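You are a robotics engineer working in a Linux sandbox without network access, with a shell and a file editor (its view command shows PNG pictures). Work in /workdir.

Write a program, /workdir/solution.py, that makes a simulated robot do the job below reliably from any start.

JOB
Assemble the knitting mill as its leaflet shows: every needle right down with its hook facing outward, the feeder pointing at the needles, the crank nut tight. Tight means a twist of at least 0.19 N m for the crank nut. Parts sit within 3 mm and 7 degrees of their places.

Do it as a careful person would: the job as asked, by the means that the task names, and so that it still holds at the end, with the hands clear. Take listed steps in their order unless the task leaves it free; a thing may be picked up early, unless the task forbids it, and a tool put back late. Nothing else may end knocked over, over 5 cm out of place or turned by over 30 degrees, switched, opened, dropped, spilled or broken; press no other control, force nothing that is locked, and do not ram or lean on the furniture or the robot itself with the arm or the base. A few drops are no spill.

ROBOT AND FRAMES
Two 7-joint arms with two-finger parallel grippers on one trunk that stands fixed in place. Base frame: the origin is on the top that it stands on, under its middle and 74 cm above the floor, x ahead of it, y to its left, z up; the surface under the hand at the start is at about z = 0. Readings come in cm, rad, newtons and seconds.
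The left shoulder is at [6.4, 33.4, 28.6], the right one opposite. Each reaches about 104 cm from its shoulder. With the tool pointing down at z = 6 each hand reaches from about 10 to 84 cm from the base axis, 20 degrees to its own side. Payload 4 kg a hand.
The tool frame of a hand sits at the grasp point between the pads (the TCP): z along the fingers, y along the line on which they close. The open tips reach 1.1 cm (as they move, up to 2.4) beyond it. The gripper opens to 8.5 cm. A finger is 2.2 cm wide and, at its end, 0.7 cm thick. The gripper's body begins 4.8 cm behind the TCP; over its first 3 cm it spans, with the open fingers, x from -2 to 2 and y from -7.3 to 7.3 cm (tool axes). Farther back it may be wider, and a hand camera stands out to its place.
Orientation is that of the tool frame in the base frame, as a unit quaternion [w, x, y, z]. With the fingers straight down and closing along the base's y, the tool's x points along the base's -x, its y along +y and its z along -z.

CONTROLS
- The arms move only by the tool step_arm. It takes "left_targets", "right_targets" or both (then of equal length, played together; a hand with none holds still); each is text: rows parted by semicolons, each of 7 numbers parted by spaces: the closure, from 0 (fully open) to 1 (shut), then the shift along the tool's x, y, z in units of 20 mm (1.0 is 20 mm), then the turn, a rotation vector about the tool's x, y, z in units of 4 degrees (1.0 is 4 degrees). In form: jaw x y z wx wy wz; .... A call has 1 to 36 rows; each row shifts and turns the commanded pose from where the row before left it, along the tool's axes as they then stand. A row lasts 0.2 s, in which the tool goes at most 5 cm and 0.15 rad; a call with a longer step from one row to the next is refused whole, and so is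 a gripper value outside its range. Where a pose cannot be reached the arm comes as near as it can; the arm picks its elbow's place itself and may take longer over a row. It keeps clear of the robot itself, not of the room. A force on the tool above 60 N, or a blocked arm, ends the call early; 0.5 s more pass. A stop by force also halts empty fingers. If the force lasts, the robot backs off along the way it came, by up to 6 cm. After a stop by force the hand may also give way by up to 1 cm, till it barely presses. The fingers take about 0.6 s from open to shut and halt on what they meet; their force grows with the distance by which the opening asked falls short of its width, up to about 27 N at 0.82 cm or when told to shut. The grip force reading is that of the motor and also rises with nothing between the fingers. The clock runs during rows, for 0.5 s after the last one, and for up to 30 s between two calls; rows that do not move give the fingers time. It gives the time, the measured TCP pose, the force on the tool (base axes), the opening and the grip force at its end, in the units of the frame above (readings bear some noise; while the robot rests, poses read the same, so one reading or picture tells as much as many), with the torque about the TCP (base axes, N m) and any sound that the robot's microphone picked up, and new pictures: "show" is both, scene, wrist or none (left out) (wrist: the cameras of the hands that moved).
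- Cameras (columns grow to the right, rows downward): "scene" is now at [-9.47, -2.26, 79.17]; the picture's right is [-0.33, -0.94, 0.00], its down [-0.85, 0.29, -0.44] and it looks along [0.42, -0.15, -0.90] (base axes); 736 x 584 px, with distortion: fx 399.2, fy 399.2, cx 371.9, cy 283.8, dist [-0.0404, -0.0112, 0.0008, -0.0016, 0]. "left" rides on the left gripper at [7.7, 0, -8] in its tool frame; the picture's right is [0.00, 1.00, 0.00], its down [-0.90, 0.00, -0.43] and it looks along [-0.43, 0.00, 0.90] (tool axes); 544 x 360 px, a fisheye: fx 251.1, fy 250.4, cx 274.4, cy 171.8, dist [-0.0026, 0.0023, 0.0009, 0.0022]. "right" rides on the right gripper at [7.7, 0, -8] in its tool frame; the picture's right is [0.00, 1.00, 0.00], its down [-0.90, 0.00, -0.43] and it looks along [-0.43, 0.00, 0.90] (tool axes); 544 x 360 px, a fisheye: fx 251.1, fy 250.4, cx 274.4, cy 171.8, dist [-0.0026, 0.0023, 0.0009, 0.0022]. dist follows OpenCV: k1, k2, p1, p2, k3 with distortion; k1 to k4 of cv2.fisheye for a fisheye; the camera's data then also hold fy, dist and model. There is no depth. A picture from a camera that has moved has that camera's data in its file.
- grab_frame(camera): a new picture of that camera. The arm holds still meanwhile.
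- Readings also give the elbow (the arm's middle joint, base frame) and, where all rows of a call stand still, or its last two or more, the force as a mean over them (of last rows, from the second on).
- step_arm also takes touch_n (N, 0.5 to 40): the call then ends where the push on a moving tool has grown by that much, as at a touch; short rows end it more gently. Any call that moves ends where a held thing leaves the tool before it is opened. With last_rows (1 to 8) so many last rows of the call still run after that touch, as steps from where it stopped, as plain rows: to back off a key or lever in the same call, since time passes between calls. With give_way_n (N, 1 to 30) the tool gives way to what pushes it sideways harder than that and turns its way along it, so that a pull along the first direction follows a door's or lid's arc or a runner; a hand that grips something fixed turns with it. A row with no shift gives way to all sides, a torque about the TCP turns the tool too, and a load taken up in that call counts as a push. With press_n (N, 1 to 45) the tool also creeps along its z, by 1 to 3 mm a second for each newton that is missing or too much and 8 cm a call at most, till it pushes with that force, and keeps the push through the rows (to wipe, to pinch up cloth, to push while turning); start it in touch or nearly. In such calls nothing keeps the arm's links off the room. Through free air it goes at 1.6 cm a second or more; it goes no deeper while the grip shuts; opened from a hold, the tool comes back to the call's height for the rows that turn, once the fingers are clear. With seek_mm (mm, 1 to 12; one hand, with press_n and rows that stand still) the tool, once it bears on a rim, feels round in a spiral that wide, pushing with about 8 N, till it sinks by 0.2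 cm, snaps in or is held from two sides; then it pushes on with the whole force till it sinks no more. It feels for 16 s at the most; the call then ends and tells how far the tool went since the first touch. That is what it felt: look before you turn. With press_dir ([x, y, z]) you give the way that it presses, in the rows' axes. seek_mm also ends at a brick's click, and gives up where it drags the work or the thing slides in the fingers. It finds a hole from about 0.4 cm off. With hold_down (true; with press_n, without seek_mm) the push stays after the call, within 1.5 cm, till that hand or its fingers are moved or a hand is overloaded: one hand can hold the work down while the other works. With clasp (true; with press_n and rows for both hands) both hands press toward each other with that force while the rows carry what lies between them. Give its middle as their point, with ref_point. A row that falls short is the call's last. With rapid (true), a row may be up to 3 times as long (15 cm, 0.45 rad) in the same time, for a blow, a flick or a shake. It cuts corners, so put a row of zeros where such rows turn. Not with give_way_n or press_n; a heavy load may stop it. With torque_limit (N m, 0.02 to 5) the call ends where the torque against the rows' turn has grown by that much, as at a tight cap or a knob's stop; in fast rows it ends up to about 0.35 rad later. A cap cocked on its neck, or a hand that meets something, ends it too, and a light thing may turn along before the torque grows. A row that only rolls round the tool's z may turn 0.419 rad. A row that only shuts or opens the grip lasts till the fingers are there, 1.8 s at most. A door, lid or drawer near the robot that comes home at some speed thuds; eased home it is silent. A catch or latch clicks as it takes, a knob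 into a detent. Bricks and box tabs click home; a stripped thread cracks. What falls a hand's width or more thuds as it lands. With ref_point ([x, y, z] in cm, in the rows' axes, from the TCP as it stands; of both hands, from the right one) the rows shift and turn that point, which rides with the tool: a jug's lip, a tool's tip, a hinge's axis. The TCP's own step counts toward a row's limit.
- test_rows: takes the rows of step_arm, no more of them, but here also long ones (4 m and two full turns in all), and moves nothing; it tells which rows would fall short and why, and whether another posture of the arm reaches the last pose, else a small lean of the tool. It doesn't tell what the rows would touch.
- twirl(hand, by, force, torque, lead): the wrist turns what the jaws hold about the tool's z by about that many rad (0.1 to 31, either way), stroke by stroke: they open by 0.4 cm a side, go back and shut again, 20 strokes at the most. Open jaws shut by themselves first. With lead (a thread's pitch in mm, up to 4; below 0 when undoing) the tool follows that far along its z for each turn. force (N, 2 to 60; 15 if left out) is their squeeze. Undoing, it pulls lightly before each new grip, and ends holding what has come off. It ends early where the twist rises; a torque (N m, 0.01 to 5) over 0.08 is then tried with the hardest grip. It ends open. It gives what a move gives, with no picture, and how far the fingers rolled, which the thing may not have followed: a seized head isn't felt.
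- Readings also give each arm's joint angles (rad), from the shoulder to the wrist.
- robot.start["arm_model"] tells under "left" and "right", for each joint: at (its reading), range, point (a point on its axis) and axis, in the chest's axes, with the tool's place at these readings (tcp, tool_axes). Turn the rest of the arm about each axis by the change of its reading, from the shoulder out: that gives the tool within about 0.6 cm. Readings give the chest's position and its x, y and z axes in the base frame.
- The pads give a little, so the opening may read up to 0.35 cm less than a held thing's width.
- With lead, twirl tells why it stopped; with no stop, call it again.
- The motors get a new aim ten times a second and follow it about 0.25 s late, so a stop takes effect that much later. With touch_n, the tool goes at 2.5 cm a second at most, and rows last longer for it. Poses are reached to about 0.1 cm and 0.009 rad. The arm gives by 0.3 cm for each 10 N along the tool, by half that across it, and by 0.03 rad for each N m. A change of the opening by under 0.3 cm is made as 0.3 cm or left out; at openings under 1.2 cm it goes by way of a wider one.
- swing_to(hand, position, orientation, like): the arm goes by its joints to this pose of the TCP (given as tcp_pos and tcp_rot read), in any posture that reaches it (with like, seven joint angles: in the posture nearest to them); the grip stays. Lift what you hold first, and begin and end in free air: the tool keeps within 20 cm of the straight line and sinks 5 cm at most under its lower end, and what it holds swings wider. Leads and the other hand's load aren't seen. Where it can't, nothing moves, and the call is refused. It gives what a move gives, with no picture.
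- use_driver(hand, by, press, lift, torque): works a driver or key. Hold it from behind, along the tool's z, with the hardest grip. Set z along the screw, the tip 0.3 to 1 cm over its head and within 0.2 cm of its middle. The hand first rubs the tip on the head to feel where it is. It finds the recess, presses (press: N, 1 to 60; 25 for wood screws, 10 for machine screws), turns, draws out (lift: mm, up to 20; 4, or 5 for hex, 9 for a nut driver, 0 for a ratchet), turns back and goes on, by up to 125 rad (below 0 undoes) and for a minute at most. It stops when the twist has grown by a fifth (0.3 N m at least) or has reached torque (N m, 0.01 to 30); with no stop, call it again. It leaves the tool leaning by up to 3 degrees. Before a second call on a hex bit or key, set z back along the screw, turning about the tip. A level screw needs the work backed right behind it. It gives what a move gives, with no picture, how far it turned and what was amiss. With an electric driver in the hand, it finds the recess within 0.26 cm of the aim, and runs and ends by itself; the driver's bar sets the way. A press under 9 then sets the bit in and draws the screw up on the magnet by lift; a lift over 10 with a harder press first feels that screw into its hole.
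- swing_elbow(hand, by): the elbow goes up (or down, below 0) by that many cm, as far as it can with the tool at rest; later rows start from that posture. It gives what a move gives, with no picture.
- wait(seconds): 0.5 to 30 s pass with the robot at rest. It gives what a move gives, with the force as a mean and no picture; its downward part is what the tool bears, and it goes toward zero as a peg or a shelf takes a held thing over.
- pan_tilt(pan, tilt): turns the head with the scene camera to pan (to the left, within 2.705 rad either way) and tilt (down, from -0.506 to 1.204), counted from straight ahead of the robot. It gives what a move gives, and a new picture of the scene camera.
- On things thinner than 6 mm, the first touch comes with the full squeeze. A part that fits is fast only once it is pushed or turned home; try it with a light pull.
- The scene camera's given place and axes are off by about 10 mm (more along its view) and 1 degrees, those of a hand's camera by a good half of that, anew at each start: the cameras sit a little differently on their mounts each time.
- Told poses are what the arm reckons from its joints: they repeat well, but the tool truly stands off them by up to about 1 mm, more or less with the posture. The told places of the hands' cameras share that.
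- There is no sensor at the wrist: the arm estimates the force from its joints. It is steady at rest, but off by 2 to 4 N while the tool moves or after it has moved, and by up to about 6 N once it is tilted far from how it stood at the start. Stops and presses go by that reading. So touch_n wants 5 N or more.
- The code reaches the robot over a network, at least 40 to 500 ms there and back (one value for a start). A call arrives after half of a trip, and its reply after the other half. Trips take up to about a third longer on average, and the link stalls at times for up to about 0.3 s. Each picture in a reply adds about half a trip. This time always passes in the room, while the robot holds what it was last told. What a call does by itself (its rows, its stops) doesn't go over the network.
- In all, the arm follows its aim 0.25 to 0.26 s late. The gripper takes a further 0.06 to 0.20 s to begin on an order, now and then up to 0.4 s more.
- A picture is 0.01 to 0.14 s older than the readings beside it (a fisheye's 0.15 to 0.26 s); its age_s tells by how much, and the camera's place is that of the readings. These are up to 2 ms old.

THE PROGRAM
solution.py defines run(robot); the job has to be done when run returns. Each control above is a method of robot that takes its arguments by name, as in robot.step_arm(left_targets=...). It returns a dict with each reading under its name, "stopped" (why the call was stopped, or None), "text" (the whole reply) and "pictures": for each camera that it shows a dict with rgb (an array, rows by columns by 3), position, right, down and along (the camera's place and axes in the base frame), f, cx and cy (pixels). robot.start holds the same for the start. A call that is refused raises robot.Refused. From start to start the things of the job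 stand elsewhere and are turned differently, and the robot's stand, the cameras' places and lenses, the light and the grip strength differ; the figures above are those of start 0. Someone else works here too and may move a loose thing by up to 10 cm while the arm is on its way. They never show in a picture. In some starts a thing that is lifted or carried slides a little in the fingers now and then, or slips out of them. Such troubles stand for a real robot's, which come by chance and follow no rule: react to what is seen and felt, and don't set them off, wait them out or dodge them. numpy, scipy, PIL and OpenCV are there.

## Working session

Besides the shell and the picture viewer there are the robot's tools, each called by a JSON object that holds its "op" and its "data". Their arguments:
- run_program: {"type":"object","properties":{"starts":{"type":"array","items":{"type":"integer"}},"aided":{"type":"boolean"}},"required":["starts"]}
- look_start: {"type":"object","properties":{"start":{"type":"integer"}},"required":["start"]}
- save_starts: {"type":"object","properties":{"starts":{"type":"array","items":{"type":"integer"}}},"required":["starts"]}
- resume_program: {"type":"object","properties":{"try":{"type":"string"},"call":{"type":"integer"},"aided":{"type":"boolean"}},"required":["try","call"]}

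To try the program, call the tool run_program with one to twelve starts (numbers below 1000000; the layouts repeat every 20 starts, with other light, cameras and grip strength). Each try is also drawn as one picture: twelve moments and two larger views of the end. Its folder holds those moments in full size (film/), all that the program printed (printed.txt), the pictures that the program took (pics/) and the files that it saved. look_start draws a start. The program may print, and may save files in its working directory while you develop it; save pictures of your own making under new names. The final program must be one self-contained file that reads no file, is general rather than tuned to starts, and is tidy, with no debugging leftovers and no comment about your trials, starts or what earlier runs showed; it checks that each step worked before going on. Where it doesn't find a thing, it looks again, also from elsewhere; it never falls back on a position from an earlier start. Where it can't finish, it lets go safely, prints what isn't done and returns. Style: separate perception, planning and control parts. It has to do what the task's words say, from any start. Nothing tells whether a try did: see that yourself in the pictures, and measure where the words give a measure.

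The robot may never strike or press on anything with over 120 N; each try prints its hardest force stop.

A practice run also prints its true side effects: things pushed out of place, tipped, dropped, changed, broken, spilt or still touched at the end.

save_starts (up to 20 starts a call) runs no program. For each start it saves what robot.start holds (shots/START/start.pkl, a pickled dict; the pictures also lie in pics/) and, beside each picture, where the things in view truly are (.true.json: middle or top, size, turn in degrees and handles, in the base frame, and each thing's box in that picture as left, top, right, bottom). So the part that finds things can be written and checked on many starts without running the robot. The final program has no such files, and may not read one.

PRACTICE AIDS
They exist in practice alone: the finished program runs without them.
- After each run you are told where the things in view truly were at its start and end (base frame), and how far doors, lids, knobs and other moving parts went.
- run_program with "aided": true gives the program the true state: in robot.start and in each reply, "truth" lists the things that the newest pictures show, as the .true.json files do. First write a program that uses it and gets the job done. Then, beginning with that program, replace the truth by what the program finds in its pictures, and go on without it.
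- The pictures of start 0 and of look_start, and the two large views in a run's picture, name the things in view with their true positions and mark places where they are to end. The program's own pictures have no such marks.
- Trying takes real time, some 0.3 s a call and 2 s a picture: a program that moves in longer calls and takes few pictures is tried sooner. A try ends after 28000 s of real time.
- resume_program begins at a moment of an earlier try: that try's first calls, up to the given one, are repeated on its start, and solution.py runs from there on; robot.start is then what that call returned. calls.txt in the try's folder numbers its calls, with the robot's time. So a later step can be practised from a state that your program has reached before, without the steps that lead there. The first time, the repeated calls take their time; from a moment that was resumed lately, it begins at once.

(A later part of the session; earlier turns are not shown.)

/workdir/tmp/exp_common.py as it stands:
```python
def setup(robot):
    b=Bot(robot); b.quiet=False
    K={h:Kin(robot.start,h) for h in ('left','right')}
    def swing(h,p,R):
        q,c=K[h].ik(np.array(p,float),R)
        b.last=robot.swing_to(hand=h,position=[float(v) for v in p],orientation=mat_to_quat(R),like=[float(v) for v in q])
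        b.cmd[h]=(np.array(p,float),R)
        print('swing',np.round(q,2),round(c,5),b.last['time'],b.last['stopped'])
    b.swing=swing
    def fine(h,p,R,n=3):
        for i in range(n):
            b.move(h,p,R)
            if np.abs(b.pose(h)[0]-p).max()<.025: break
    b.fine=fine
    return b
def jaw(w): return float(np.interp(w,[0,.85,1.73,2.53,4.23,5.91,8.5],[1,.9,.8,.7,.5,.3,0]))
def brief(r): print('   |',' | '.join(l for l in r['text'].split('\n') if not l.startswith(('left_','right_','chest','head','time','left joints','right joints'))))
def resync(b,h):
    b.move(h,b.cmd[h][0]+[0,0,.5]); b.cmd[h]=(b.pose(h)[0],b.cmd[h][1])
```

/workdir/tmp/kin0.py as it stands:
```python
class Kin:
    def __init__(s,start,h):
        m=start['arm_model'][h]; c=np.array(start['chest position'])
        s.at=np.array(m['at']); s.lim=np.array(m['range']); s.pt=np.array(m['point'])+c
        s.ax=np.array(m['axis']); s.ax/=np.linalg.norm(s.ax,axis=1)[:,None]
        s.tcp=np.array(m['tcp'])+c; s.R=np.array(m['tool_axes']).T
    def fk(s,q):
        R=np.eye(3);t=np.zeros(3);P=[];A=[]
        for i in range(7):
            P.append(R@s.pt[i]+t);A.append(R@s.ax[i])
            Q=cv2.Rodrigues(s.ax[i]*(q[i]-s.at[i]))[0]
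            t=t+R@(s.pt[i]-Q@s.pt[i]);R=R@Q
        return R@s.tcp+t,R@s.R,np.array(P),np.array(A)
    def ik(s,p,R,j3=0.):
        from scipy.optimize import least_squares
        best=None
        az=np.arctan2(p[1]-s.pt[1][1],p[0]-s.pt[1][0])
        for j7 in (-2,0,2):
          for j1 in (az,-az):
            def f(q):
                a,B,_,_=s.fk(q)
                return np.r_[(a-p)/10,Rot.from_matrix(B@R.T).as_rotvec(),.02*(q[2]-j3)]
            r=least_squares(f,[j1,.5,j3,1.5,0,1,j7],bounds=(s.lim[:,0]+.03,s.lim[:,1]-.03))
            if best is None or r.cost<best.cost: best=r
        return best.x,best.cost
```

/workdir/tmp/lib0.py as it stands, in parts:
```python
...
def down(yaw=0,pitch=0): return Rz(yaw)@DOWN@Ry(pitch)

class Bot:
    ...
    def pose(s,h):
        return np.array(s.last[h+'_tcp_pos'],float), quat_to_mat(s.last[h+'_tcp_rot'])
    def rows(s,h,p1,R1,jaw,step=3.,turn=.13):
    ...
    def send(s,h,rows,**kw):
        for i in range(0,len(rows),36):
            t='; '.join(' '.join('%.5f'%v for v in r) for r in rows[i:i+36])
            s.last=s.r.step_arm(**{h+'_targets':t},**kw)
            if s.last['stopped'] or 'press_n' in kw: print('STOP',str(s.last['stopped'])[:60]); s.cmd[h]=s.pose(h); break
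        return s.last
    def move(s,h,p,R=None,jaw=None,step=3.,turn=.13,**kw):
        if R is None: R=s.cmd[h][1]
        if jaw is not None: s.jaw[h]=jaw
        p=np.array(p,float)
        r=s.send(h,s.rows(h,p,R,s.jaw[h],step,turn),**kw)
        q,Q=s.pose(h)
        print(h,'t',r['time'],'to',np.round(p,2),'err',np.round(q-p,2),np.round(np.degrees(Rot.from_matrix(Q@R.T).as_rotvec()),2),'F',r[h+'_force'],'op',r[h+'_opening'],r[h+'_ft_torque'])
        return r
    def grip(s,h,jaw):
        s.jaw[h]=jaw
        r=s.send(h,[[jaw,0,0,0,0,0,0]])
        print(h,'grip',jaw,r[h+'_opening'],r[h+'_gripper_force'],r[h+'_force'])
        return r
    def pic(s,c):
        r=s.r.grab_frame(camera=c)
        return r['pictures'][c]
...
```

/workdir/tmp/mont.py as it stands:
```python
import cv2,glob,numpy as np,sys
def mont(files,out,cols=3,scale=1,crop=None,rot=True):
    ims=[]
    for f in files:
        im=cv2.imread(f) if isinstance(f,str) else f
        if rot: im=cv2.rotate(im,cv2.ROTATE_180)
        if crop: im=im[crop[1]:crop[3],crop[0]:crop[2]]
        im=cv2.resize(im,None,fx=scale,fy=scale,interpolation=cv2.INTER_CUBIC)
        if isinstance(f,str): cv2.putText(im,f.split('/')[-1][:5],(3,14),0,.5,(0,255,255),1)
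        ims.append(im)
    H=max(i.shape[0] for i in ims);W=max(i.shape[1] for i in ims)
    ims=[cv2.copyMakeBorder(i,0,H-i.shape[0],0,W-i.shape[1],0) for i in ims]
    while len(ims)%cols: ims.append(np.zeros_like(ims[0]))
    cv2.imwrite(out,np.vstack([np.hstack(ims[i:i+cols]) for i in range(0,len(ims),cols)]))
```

{"op": "resume_program", "data": {"try": "006_start2", "call": 25}}

```text
start 2: the program ran to its end; ended at 290 s after 30 calls; force stops 0; side effects: none; picture: runs/007_start2/film.png
truly, at the start (base frame, cm): cam ring middle [41.5, 25.1, 2.4], turned -90.0 degrees; needle cylinder middle [21.1, 29.2, 3.9], turned 61.0 degrees; mill needle middle [21.5, -19.9, 5.0], turned -90.0 degrees; mill needle middle [21.5, -24.9, 5.0], turned -90.0 degrees; mill needle middle [21.5, -29.9, 5.0], turned -90.0 degrees; mill needle middle [26.0, -19.9, 5.0], turned -90.0 degrees; mill needle middle [26.0, -24.9, 5.0], turned -90.0 degrees; mill needle middle [26.0, -29.9, 5.0], turned -90.0 degrees; mill needle middle [30.5, -19.9, 5.0], turned -90.0 degrees; mill needle middle [30.5, -24.9, 5.0], turned -90.0 degrees; mill needle middle [30.5, -29.9, 5.0], turned -90.0 degrees; mill needle middle [35.0, -19.9, 5.0], turned -90.0 degrees; mill needle middle [35.0, -24.9, 5.0], turned -90.0 degrees; mill needle middle [35.0, -29.9, 5.0], turned -90.0 degrees; feeder mast middle [46.0, 6.6, 6.0], turned -90.0 degrees; yarn feeder middle [46.0, -1.4, 1.7], turned -90.0 degrees
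truly, at the end (base frame, cm): cam ring middle [42.6, 32.6, 2.4], turned -90.0 degrees; needle cylinder middle [32.0, 3.6, 7.7], turned 91.0 degrees; mill needle middle [21.5, -19.9, 5.0], turned -90.0 degrees; mill needle middle [21.5, -24.9, 5.0], turned -90.0 degrees; mill needle middle [21.5, -29.9, 5.0], turned -90.0 degrees; mill needle middle [26.0, -19.9, 5.0], turned -90.0 degrees; mill needle middle [26.0, -24.9, 5.0], turned -90.0 degrees; mill needle middle [26.0, -29.9, 5.0], turned -90.0 degrees; mill needle middle [30.5, -19.9, 5.0], turned -90.0 degrees; mill needle middle [30.5, -24.9, 5.0], turned -90.0 degrees; mill needle middle [30.5, -29.9, 5.0], turned -90.0 degrees; mill needle middle [35.0, -19.9, 5.0], turned -90.0 degrees; mill needle middle [35.0, -24.9, 5.0], turned -90.0 degrees; mill needle middle [35.0, -29.9, 5.0], turned -90.0 degrees; feeder mast middle [46.0, 6.6, 6.0], turned -90.0 degrees; yarn feeder middle [46.0, -1.4, 1.7], turned -90.0 degrees
  12.  ] err [0.08 0.02 0.02] [0.16 0.   0.08] F [-1.0, -0.2, 0.1] op 3.63 [-0.1, -0.07, 0.03]
right t 71.6 to [ 45.99 -10.1    3.7 ] err [ 0.03  0.05 -0.06] [0.16 0.   0.08] F [-0.5, 0.0, 1.0] op 3.63 [0.11, -0.28, 0.09]
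right grip 1 2.21 21.0 [-0.3, 0.0, 0.9]
right t 74.5 to [ 45.99 -10.1   12.  ] err [0.   0.07 0.06] [ 0.24 -0.08  0.08] F [-0.4, 0.9, 0.1] op 2.21 [0.11, -0.17, 0.21]
STOP stopped in row 4 (right hand): the held thing left the tool;
right t 76.1 to [31.72 -9.11 12.  ] err [10.2  -0.62 -0.02] [ 0.24 -0.36 64.17] F [0.6, -1.3, 1.2] op 0.0 [0.24, -0.18, 0.2]
right t 78.5 to [31.72 -9.11 10.8 ] err [-0.02 -0.03  0.03] [ 0.11 -0.23  0.23] F [-0.8, 0.3, -0.5] op 0.0 [0.11, -0.21, 0.09]
STOP stopped in row 6 (right hand): the force on the tool changed
right t 80.6 to [31.72 -9.11  7.3 ] err [-0.   -0.07  2.82] [-0.   -0.23  0.34] F [-1.3, 0.0, 1.2] op 0.0 [0.11, -0.21, 0.07]
right grip 0.5741176470588235 3.61 0.1 [-1.1, 0.0, 0.5]
right t 83.1 to [31.72 -9.11 14.  ] err [-0.04  0.04  0.  ] [ 0.23  0.23 -0.23] F [-1.3, -0.2, -0.5] op 3.61 [0.06, -0.14, 0.09]
right t 86.7 to [ 45.79 -22.76  14.  ] err [-0.12 -0.02 -0.06] [-0.08  0.4  -0.08] F [-0.3, 0.4, 0.2] op 4.0 [-0.1, -0.27, -0.08]
right t 88.1 to [ 45.79 -22.76   3.8 ] err [-0.15  0.04 -0.07] [-0.08  0.41 -0.16] F [-1.2, 0.1, 0.6] op 4.0 [0.05, -0.33, 0.21]
right grip 1 2.39 21.4 [-1.3, 0.0, 0.5]
right t 90.7 to [ 45.79 -22.76  14.  ] err [-0.1  -0.03  0.04] [-0.    0.16 -0.16] F [-1.4, -0.8, 0.7] op 2.39 [0.17, -0.24, 0.21]
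right t 93.0 to [32.03 -9.11 14.  ] err [-0.1   0.08  0.03] [-0.    0.16 -0.16] F [-0.7, -0.6, -0.2] op 2.39 [0.21, -0.02, 0.08]
right t 93.8 to [32.03 -9.11 11.  ] err [-0.04  0.02  0.  ] [-0.    0.16 -0.32] F [-0.9, -0.5, 0.0] op 2.39 [0.26, -0.23, 0.29]
STOP stopped in row 15 (right hand): the force on the tool change
right t 98.1 to [32.03 -9.11  9.5 ] err [-0.08  0.05  0.02] [-0.    0.32 -0.16] F [-0.1, -0.7, 1.0] op 2.39 [0.21, -0.06, 0.15]
   | fingers rolled: 17.279 | strokes: 6
162.4 [31.92, -9.23, 9.16] [0.003, 0.008, 1.0, 0.004] 3.73 [0.3, 0.2, 0.5] [0.03, 0.04, 0.12] None
   | fingers rolled: 15.708 | strokes: 6
234.4 [31.95, -9.2, 8.89] [0.008, 0.011, 1.0, 0.0] 3.73 [-0.1, 1.2, 0.5] [-0.06, -0.13, 0.07] None
   | fingers rolled: 7.295 | strokes: 5 | stopped: the twist at the wrist rose to the torque asked for
289.2 [31.91, -9.17, 8.74] [-0.005, 0.814, -0.581, 0.007] 3.68 [-0.5, 0.6, 0.4] [0.04, -0.13, 0.08] the twist at the wrist rose to the torque asked for
```

```bash
cd /workdir
ls runs/007_start2/pics | tr '\n' ' '; python3 -c "
import sys; sys.path.insert(0,'tmp')
from mont import *
fl=sorted(glob.glob('runs/007_start2/pics/*right.png'))
fl=fl[-11:]
mont([fl[i] for i in (0,1,2,4,5,6,7,10)],'tmp/a.png',4,.95,(70,0,474,360))
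"
```

```text
037_right.json 037_right.png 041_right.json 041_right.png 044_right.json 044_right.png 047_right.json 047_right.png 050_right.json 050_right.png 056_right.json 056_right.png 060_right.json 060_right.png 063_right.json 063_right.png 066_right.json 066_right.png 069_right.json 069_right.png 072_right.json 072_right.png 
```

View /workdir/tmp/a.png

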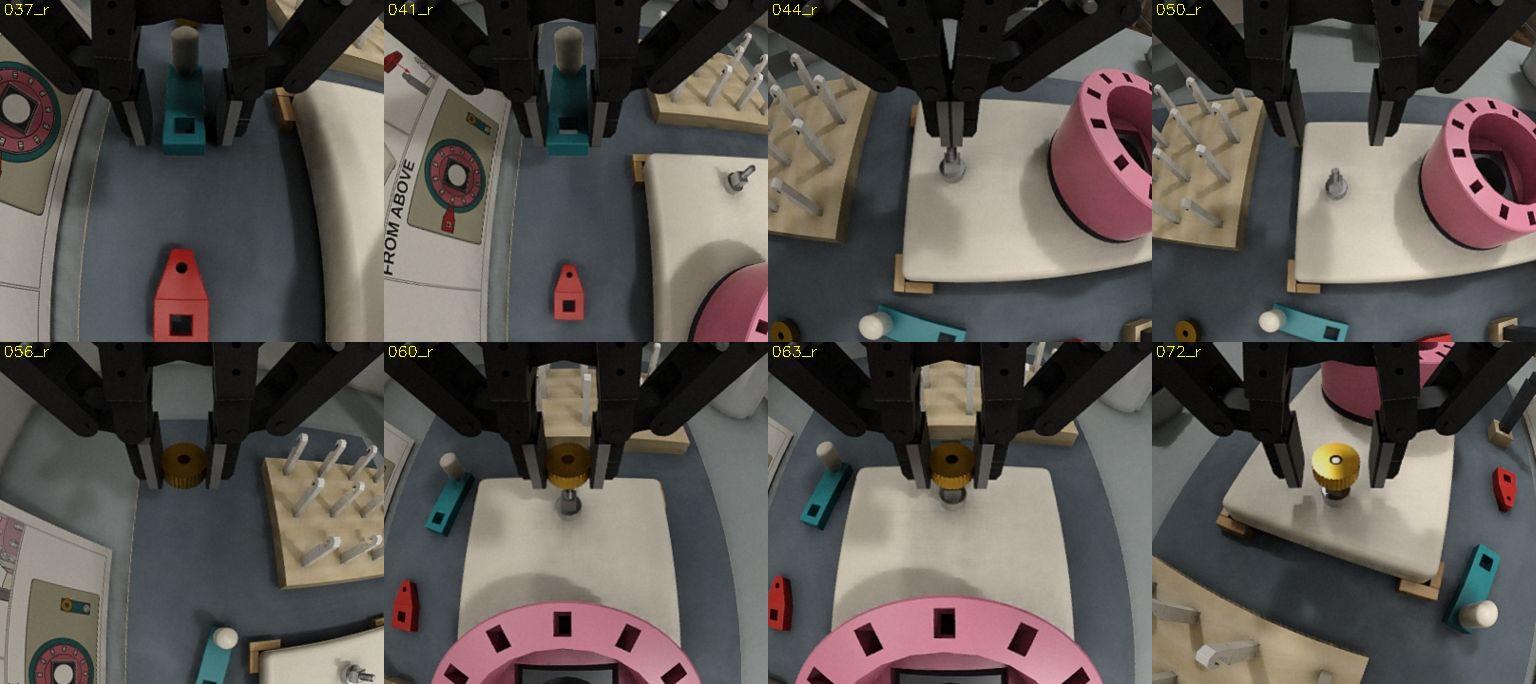

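```bash
cd /workdir; cat tmp/lib0.py tmp/kin0.py tmp/exp_common.py > solution.py; cat >> solution.py <<'EOF'
def run(robot):
    b=Bot(robot); h='right'; R=down(-90); A=np.array
    n=A([35.03,-19.77,0])
    b.move(h,n+[0,0,19],R,jaw(2.0))
    b.move(h,n+[0,0,12.5],R); b.pic(h)
    b.move(h,n+[0,0,9.5],R); b.pic(h); b.grip(h,1); b.pic(h)
    b.move(h,n+[0,0,20.5],R); b.pic(h)
    t=A([32.03+.08,3.69-4.8,0])
    b.move(h,t+[0,0,20.5],R); b.move(h,t+[0,0,19.4],R); b.pic(h)
    for d in ([0,0],[.07,0],[-.07,0],[.14,0],[-.14,0],[.22,0],[-.22,0],[0,.07],[0,-.07],[0,.14],[0,-.14],[0,.22],[0,-.22]):
        p=t+[*d,0]
        b.send(h,b.rows(h,p+[0,0,19.3],R,1)); e=b.pose(h)[0]-t
        r=b.send(h,b.rows(h,p+[0,0,17.9],R,1,step=.15),touch_n=5)
        print(d,np.round(e,2),np.round(b.pose(h)[0]-t,2),r['right_force'])
        b.pic(h)
        b.send(h,b.rows(h,b.cmd[h][0]*[1,1,0]+[0,0,19.3],R,1))
    b.move(h,t+[0,0,19.3],R)
    b.move(h,t+[0,0,13],R,step=.25,touch_n=6); b.pic(h)
    b.grip(h,jaw(1.5)); b.move(h,t+[0,0,20],R); b.pic(h)
EOF
```

```text
(no output)
```

{"op": "resume_program", "data": {"try": "006_start2", "call": 25}}

```text
start 2: the program ran to its end; ended at 141 s after 70 calls; force stops 0; side effects: none; picture: runs/008_start2/film.png
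truly, at the start (base frame, cm): cam ring middle [41.5, 25.1, 2.4], turned -90.0 degrees; needle cylinder middle [21.1, 29.2, 3.9], turned 61.0 degrees; mill needle middle [21.5, -19.9, 5.0], turned -90.0 degrees; mill needle middle [21.5, -24.9, 5.0], turned -90.0 degrees; mill needle middle [21.5, -29.9, 5.0], turned -90.0 degrees; mill needle middle [26.0, -19.9, 5.0], turned -90.0 degrees; mill needle middle [26.0, -24.9, 5.0], turned -90.0 degrees; mill needle middle [26.0, -29.9, 5.0], turned -90.0 degrees; mill needle middle [30.5, -19.9, 5.0], turned -90.0 degrees; mill needle middle [30.5, -24.9, 5.0], turned -90.0 degrees; mill needle middle [30.5, -29.9, 5.0], turned -90.0 degrees; mill needle middle [35.0, -19.9, 5.0], turned -90.0 degrees; mill needle middle [35.0, -24.9, 5.0], turned -90.0 degrees; mill needle middle [35.0, -29.9, 5.0], turned -90.0 degrees; feeder mast middle [46.0, 6.6, 6.0], turned -90.0 degrees; yarn feeder middle [46.0, -1.4, 1.7], turned -90.0 degrees
truly, at the end (base frame, cm): cam ring middle [42.6, 32.6, 2.4], turned -90.0 degrees; needle cylinder middle [32.0, 3.6, 7.7], turned 91.0 degrees; mill needle middle [21.5, -19.9, 5.0], turned -90.0 degrees; mill needle middle [21.5, -24.9, 5.0], turned -90.0 degrees; mill needle middle [21.5, -29.9, 5.0], turned -90.0 degrees; mill needle middle [26.0, -19.9, 5.0], turned -90.0 degrees; mill needle middle [26.0, -24.9, 5.0], turned -90.0 degrees; mill needle middle [26.0, -29.9, 5.0], turned -90.0 degrees; mill needle middle [30.5, -19.9, 5.0], turned -90.0 degrees; mill needle middle [30.5, -24.9, 5.0], turned -90.0 degrees; mill needle middle [30.5, -29.9, 5.0], turned -90.0 degrees; mill needle middle [32.1, -1.2, 10.9], turned -90.0 degrees; mill needle middle [35.0, -24.9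, 5.0], turned -90.0 degrees; mill needle middle [35.0, -29.9, 5.0], turned -90.0 degrees; feeder mast middle [46.0, 6.6, 6.0], turned -90.0 degrees; yarn feeder middle [46.0, -1.4, 1.7], turned -90.0 degrees
.13]
right grip 1 0.6 20.1 [-0.9, -0.2, 1.4]
right t 75.5 to [ 35.03 -19.77  20.5 ] err [0.04 0.04 0.  ] [0.24 0.08 0.16] F [-1.9, -0.8, 0.5] op 0.6 [0.31, -0.41, 0.13]
right t 78.0 to [32.11 -1.11 20.5 ] err [0.01 0.05 0.01] [0.24 0.24 0.16] F [-0.3, -0.8, 0.5] op 0.6 [0.21, -0.17, 0.16]
right t 78.9 to [32.11 -1.11 19.4 ] err [0.   0.07 0.01] [0.24 0.24 0.16] F [-0.7, 0.4, 1.7] op 0.6 [-0.01, 0.01, 0.18]
[0, 0] [ 0.03  0.04 19.33] [ 0.03  0.05 17.94] [-0.7, 0.0, 1.4]
STOP stopped in row 7 (right hand): the force on the tool changed
[0.07, 0] [1.400e-01 1.000e-02 1.931e+01] [ 0.06  0.05 18.7 ] [-0.7, 0.0, 1.1]
STOP stopped in row 8 (right hand): the force on the tool changed
[-0.07, 0] [-0.05 -0.04 19.32] [-0.05  0.06 18.67] [-0.6, -0.6, 0.6]
STOP stopped in row 6 (right hand): the force on the tool changed
[0.14, 0] [ 0.17 -0.09 19.34] [ 0.15 -0.08 18.83] [-0.3, 0.0, 0.5]
[-0.14, 0] [-0.09  0.02 19.27] [-0.1   0.03 17.91] [0.1, -0.8, 1.2]
STOP stopped in row 7 (right hand): the force on the tool changed
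[0.22, 0] [ 0.22  0.03 19.29] [ 0.22  0.03 18.85] [-0.7, -1.0, 0.9]
[-0.22, 0] [-0.18  0.02 19.27] [-0.21  0.05 17.86] [0.4, -0.2, 2.1]
STOP stopped in row 6 (right hand): the force on the tool changed
[0, 0.07] [1.000e-02 8.000e-02 1.926e+01] [ 0.06  0.07 18.81] [-0.3, 0.4, 2.6]
STOP stopped in row 7 (right hand): the force on the tool changed
[0, -0.07] [-0.04 -0.05 19.31] [-0.11 -0.07 18.7 ] [-0.9, -0.4, 1.4]
STOP stopped in row 6 (right hand): the force on the tool changed
[0, 0.14] [ 0.08  0.12 19.29] [ 0.1   0.17 18.82] [-1.4, -0.3, 1.5]
STOP stopped in row 7 (right hand): the force on the tool changed
[0, -0.14] [-1.000e-02 -1.700e-01  1.936e+01] [-0.08 -0.14 18.74] [-1.4, 0.5, 2.0]
STOP stopped in row 6 (right hand): the force on the tool changed
[0, 0.22] [ 0.08  0.13 19.29] [ 0.02  0.16 18.82] [-1.4, 0.6, 1.4]
STOP stopped in row 6 (right hand): the force on the tool changed
[0, -0.22] [ 0.05 -0.25 19.27] [-1.00e-02 -1.90e-01  1.88e+01] [-0.9, 0.6, 2.6]
right t 134.0 to [32.11 -1.11 19.3 ] err [ 0.02 -0.02  0.01] [ 0.24 -0.08 -0.16] F [-1.0, 0.4, 1.6] op 0.6 [0.05, -0.33, 0.23]
STOP stopped in row 19 (right hand): the force on the tool change
right t 138.6 to [32.11 -1.11 13.  ] err [0.01 0.02 2.34] [ 0.24 -0.08 -0.16] F [-1.0, 0.7, 1.5] op 0.6 [-0.1, 0.01, -0.02]
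right grip 0.8261363636363637 1.47 0.1 [-0.9, 0.3, 0.9]
right t 141.1 to [32.11 -1.11 20.  ] err [ 0.03 -0.03 -0.03] [-0.32 -0.16 -0.16] F [-1.2, 0.6, 0.4] op 1.47 [-0.09, -0.37, 0.1]
```

```bash
cd /workdir; python3 -c "
import sys; sys.path.insert(0,'tmp')
from mont import *
fl=sorted(glob.glob('runs/008_start2/pics/*right.png'))
mont([fl[i] for i in (0,1,2,3,4,5,6,8,11,14,16,17,18,19)],'tmp/a.png',7,1.5,(200,60,344,260))
"
```

```text
(no output)
```

View /workdir/tmp/a.png

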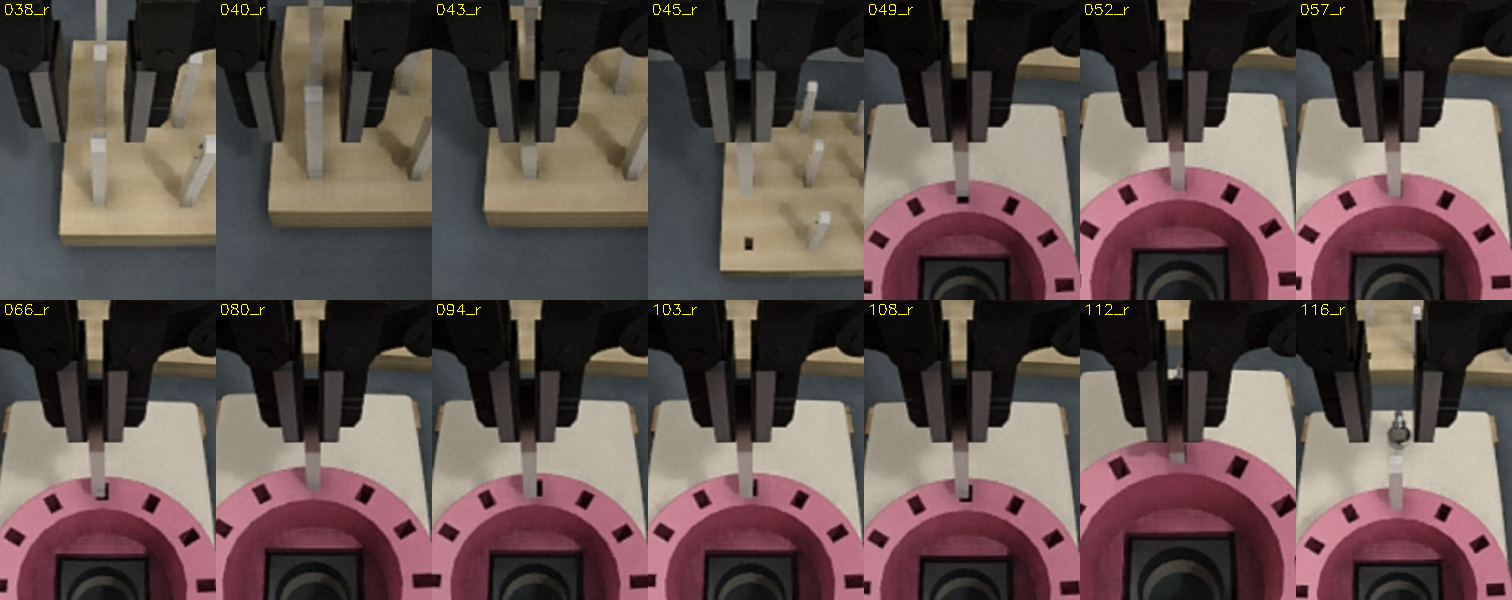

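```bash
cd /workdir && ls && cat src/a_geometry.py && ls tmp runs
```

```text
pics
runs
shots
solution.py
src
start0
tmp
import cv2
import numpy as np
from scipy.optimize import least_squares
from scipy.spatial.transform import Rotation

# ======================================================================================
# Geometry. Lengths are in cm, angles in degrees, poses are 4 x 4 matrices.
# ======================================================================================

UP = np.array([0.0, 0.0, 1.0])


def pose(position=(0, 0, 0), yaw=0.0):
    c, s = np.cos(np.radians(yaw)), np.sin(np.radians(yaw))
    x, y, z = position
    return np.array([[c, -s, 0, x], [s, c, 0, y], [0, 0, 1, z], [0, 0, 0, 1.0]])


def shift(x=0.0, y=0.0, z=0.0):
    return pose((x, y, z))


def twist(step):
    """The pose given by a shift (three numbers) and a rotation vector (three more)."""
    result = np.eye(4)
    result[:3, :3] = cv2.Rodrigues(np.radians(np.asarray(step[3:6], float)))[0]
    result[:3, 3] = step[:3]
    return result


def turn(x=0.0, y=0.0, z=0.0):
    return twist([0, 0, 0, x, y, z])


def untwist(frame):
    return np.r_[frame[:3, 3], np.degrees(Rotation.from_matrix(frame[:3, :3]).as_rotvec())]


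def inverse(frame):
    result = np.eye(4)
    result[:3, :3] = frame[:3, :3].T
    result[:3, 3] = -frame[:3, :3].T @ frame[:3, 3]
    return result


def apply(frame, points):
    return np.asarray(points, float) @ frame[:3, :3].T + frame[:3, 3]


def yaw_of(frame):
    return np.degrees(np.arctan2(frame[1, 0] - frame[0, 1], frame[0, 0] + frame[1, 1]))


def tilt_of(frame):
    return np.degrees(np.arccos(np.clip(frame[2, 2], -1, 1)))


def wrap(angle, period=360.0):
    return (angle + period / 2) % period - period / 2


def unit(vectors):
    vectors = np.asarray(vectors, float)
    return vectors / np.maximum(np.linalg.norm(vectors, axis=-1, keepdims=True), 1e-12)


def distance(a, b):
    return float(np.linalg.norm(a[:3, 3] - b[:3, 3]))


def angle_between(a, b):
    return float(np.linalg.norm(untwist(inverse(a) @ b)[3:]))


class Circle:
    def __init__(self, radius, centre=(0, 0)):
        self.radius, self.centre = radius, np.array(centre, float)

    def depth(self, xy):
        """How far points lie inside the outline."""
        return self.radius - np.linalg.norm(xy - self.centre, axis=-1)

    def samples(self, spacing):
        """Points on the outline and their outward normals."""
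        count = max(12, int(round(2 * np.pi * self.radius / spacing / 4)) * 4)
        angles = (np.arange(count) + 0.5) * 2 * np.pi / count
        normals = np.c_[np.cos(angles), np.sin(angles)]
        return self.centre + self.radius * normals, normals

    def flanks(self, eye):
        """Where the outline's wall ends as seen from an eye, and the outward normals there."""
        away = eye[:2] - self.centre
        span = np.arccos(min(1.0, self.radius / max(np.linalg.norm(away), 1e-6)))
        angles = np.arctan2(away[1], away[0]) + np.array([-span, span])
        normals = np.c_[np.cos(angles), np.sin(angles)]
        return self.centre + self.radius * normals, normals


class Polygon:
    """A convex outline, counterclockwise."""

    def __init__(self, corners):
        self.corners = np.array(corners, float)
        self.sides = np.roll(self.corners, -1, 0) - self.corners
        self.normals = unit(self.sides[:, ::-1] * [1, -1])
        self.offsets = (self.normals * self.corners).sum(1)
        self.centre = self.corners.mean(0)
        self.radius = np.linalg.norm(self.corners - self.centre, axis=1).max()

    def depth(self, xy):
        return (self.offsets - xy @ self.normals.T).min(-1)

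    def samples(self, spacing):
        points, normals = [], []
        for corner, side, normal in zip(self.corners, self.sides, self.normals):
            length = np.linalg.norm(side)
            spare = min(0.3, 0.17 / length)
            along = np.linspace(spare, 1 - spare, max(2, int(round(length / spacing))))
            points.append(corner + along[:, None] * side)
            normals.append(np.tile(normal, (len(along), 1)))
        return np.vstack(points), np.vstack(normals)

    def flanks(self, eye):
        facing = self.normals @ eye[:2] > self.offsets
        ends = facing != np.roll(facing, 1)
        return self.corners[ends], unit(self.normals + np.roll(self.normals, 1, 0))[ends]


def rectangle(length, width, centre=(0, 0), yaw=0.0):
    corners = np.array([[-1, -1], [1, -1], [1, 1], [-1, 1]]) * [length / 2, width / 2]
    return Polygon(corners @ pose(yaw=yaw)[:2, :2].T + centre)


class Prism:
    """An outline drawn up from one height to another, with holes right through."""

    def __init__(self, outline, bottom, top, holes=()):
        self.outline, self.bottom, self.top, self.holes = outline, bottom, top, holes

    def depth(self, points):
        """How far points lie inside; outside it is negative and no more than the true gap."""
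        depth = np.minimum(points[..., 2] - self.bottom, self.top - points[..., 2])
        depth = np.minimum(depth, self.outline.depth(points[..., :2]))
        for hole in self.holes:
            depth = np.minimum(depth, -hole.depth(points[..., :2]))
        return depth

    def hides(self, points, eye, margin):
        """Whether the lines of sight from the points to the eye pass through it."""
        sight = eye - points
        slope = np.where(np.abs(sight[:, 2]) < 1e-9, 1e-9, sight[:, 2])
        levels = np.array([[self.bottom - margin], [self.top + margin]])
        slab = np.sort((levels - points[:, 2]) / slope, axis=0)
        flat = np.maximum((sight[:, :2] ** 2).sum(1), 1e-9)
        offset = self.outline.centre - points[:, :2]
        nearest = (offset * sight[:, :2]).sum(1) / flat
        chord = nearest ** 2 - ((offset ** 2).sum(1) - (self.outline.radius + 0.3) ** 2) / flat
        half = np.sqrt(np.maximum(chord, 0))
        first = np.maximum(np.maximum(slab[0], nearest - half), 0)
        last = np.minimum(np.minimum(slab[1], nearest + half), 1)
        crossing = first < last
        hidden = np.zeros(len(points), bool)
        if crossing.any():
            steps = np.linspace(first[crossing], last[crossing], 18)[1:-1, :, None]
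            trail = points[crossing] + steps * sight[crossing]
            hidden[crossing] = (self.depth(trail) > -margin).any(0)
        return hidden

    def surface(self, spacing):
        """Points on its outer wall."""
        xy = self.outline.samples(spacing)[0]
        levels = np.linspace(self.bottom, self.top, 2 + int((self.top - self.bottom) / spacing))
        return np.vstack([np.c_[xy, np.full(len(xy), z)] for z in levels])
runs:
002_start2
003_start2
004_start2
005_start2
006_start2
007_start2
008_start2

tmp:
a.png
all.png
b.png
c.png
cal2.json
exp_common.py
geo.py
kin0.py
left.png
left2.json
lib0.py
m0.png
m1.png
m1.py
m2.png
m2.py
m3.png
m3.py
m4.png
m4.py
meas.py
mont.py
right.png
right2.json
s.png
t.png
u.png
```

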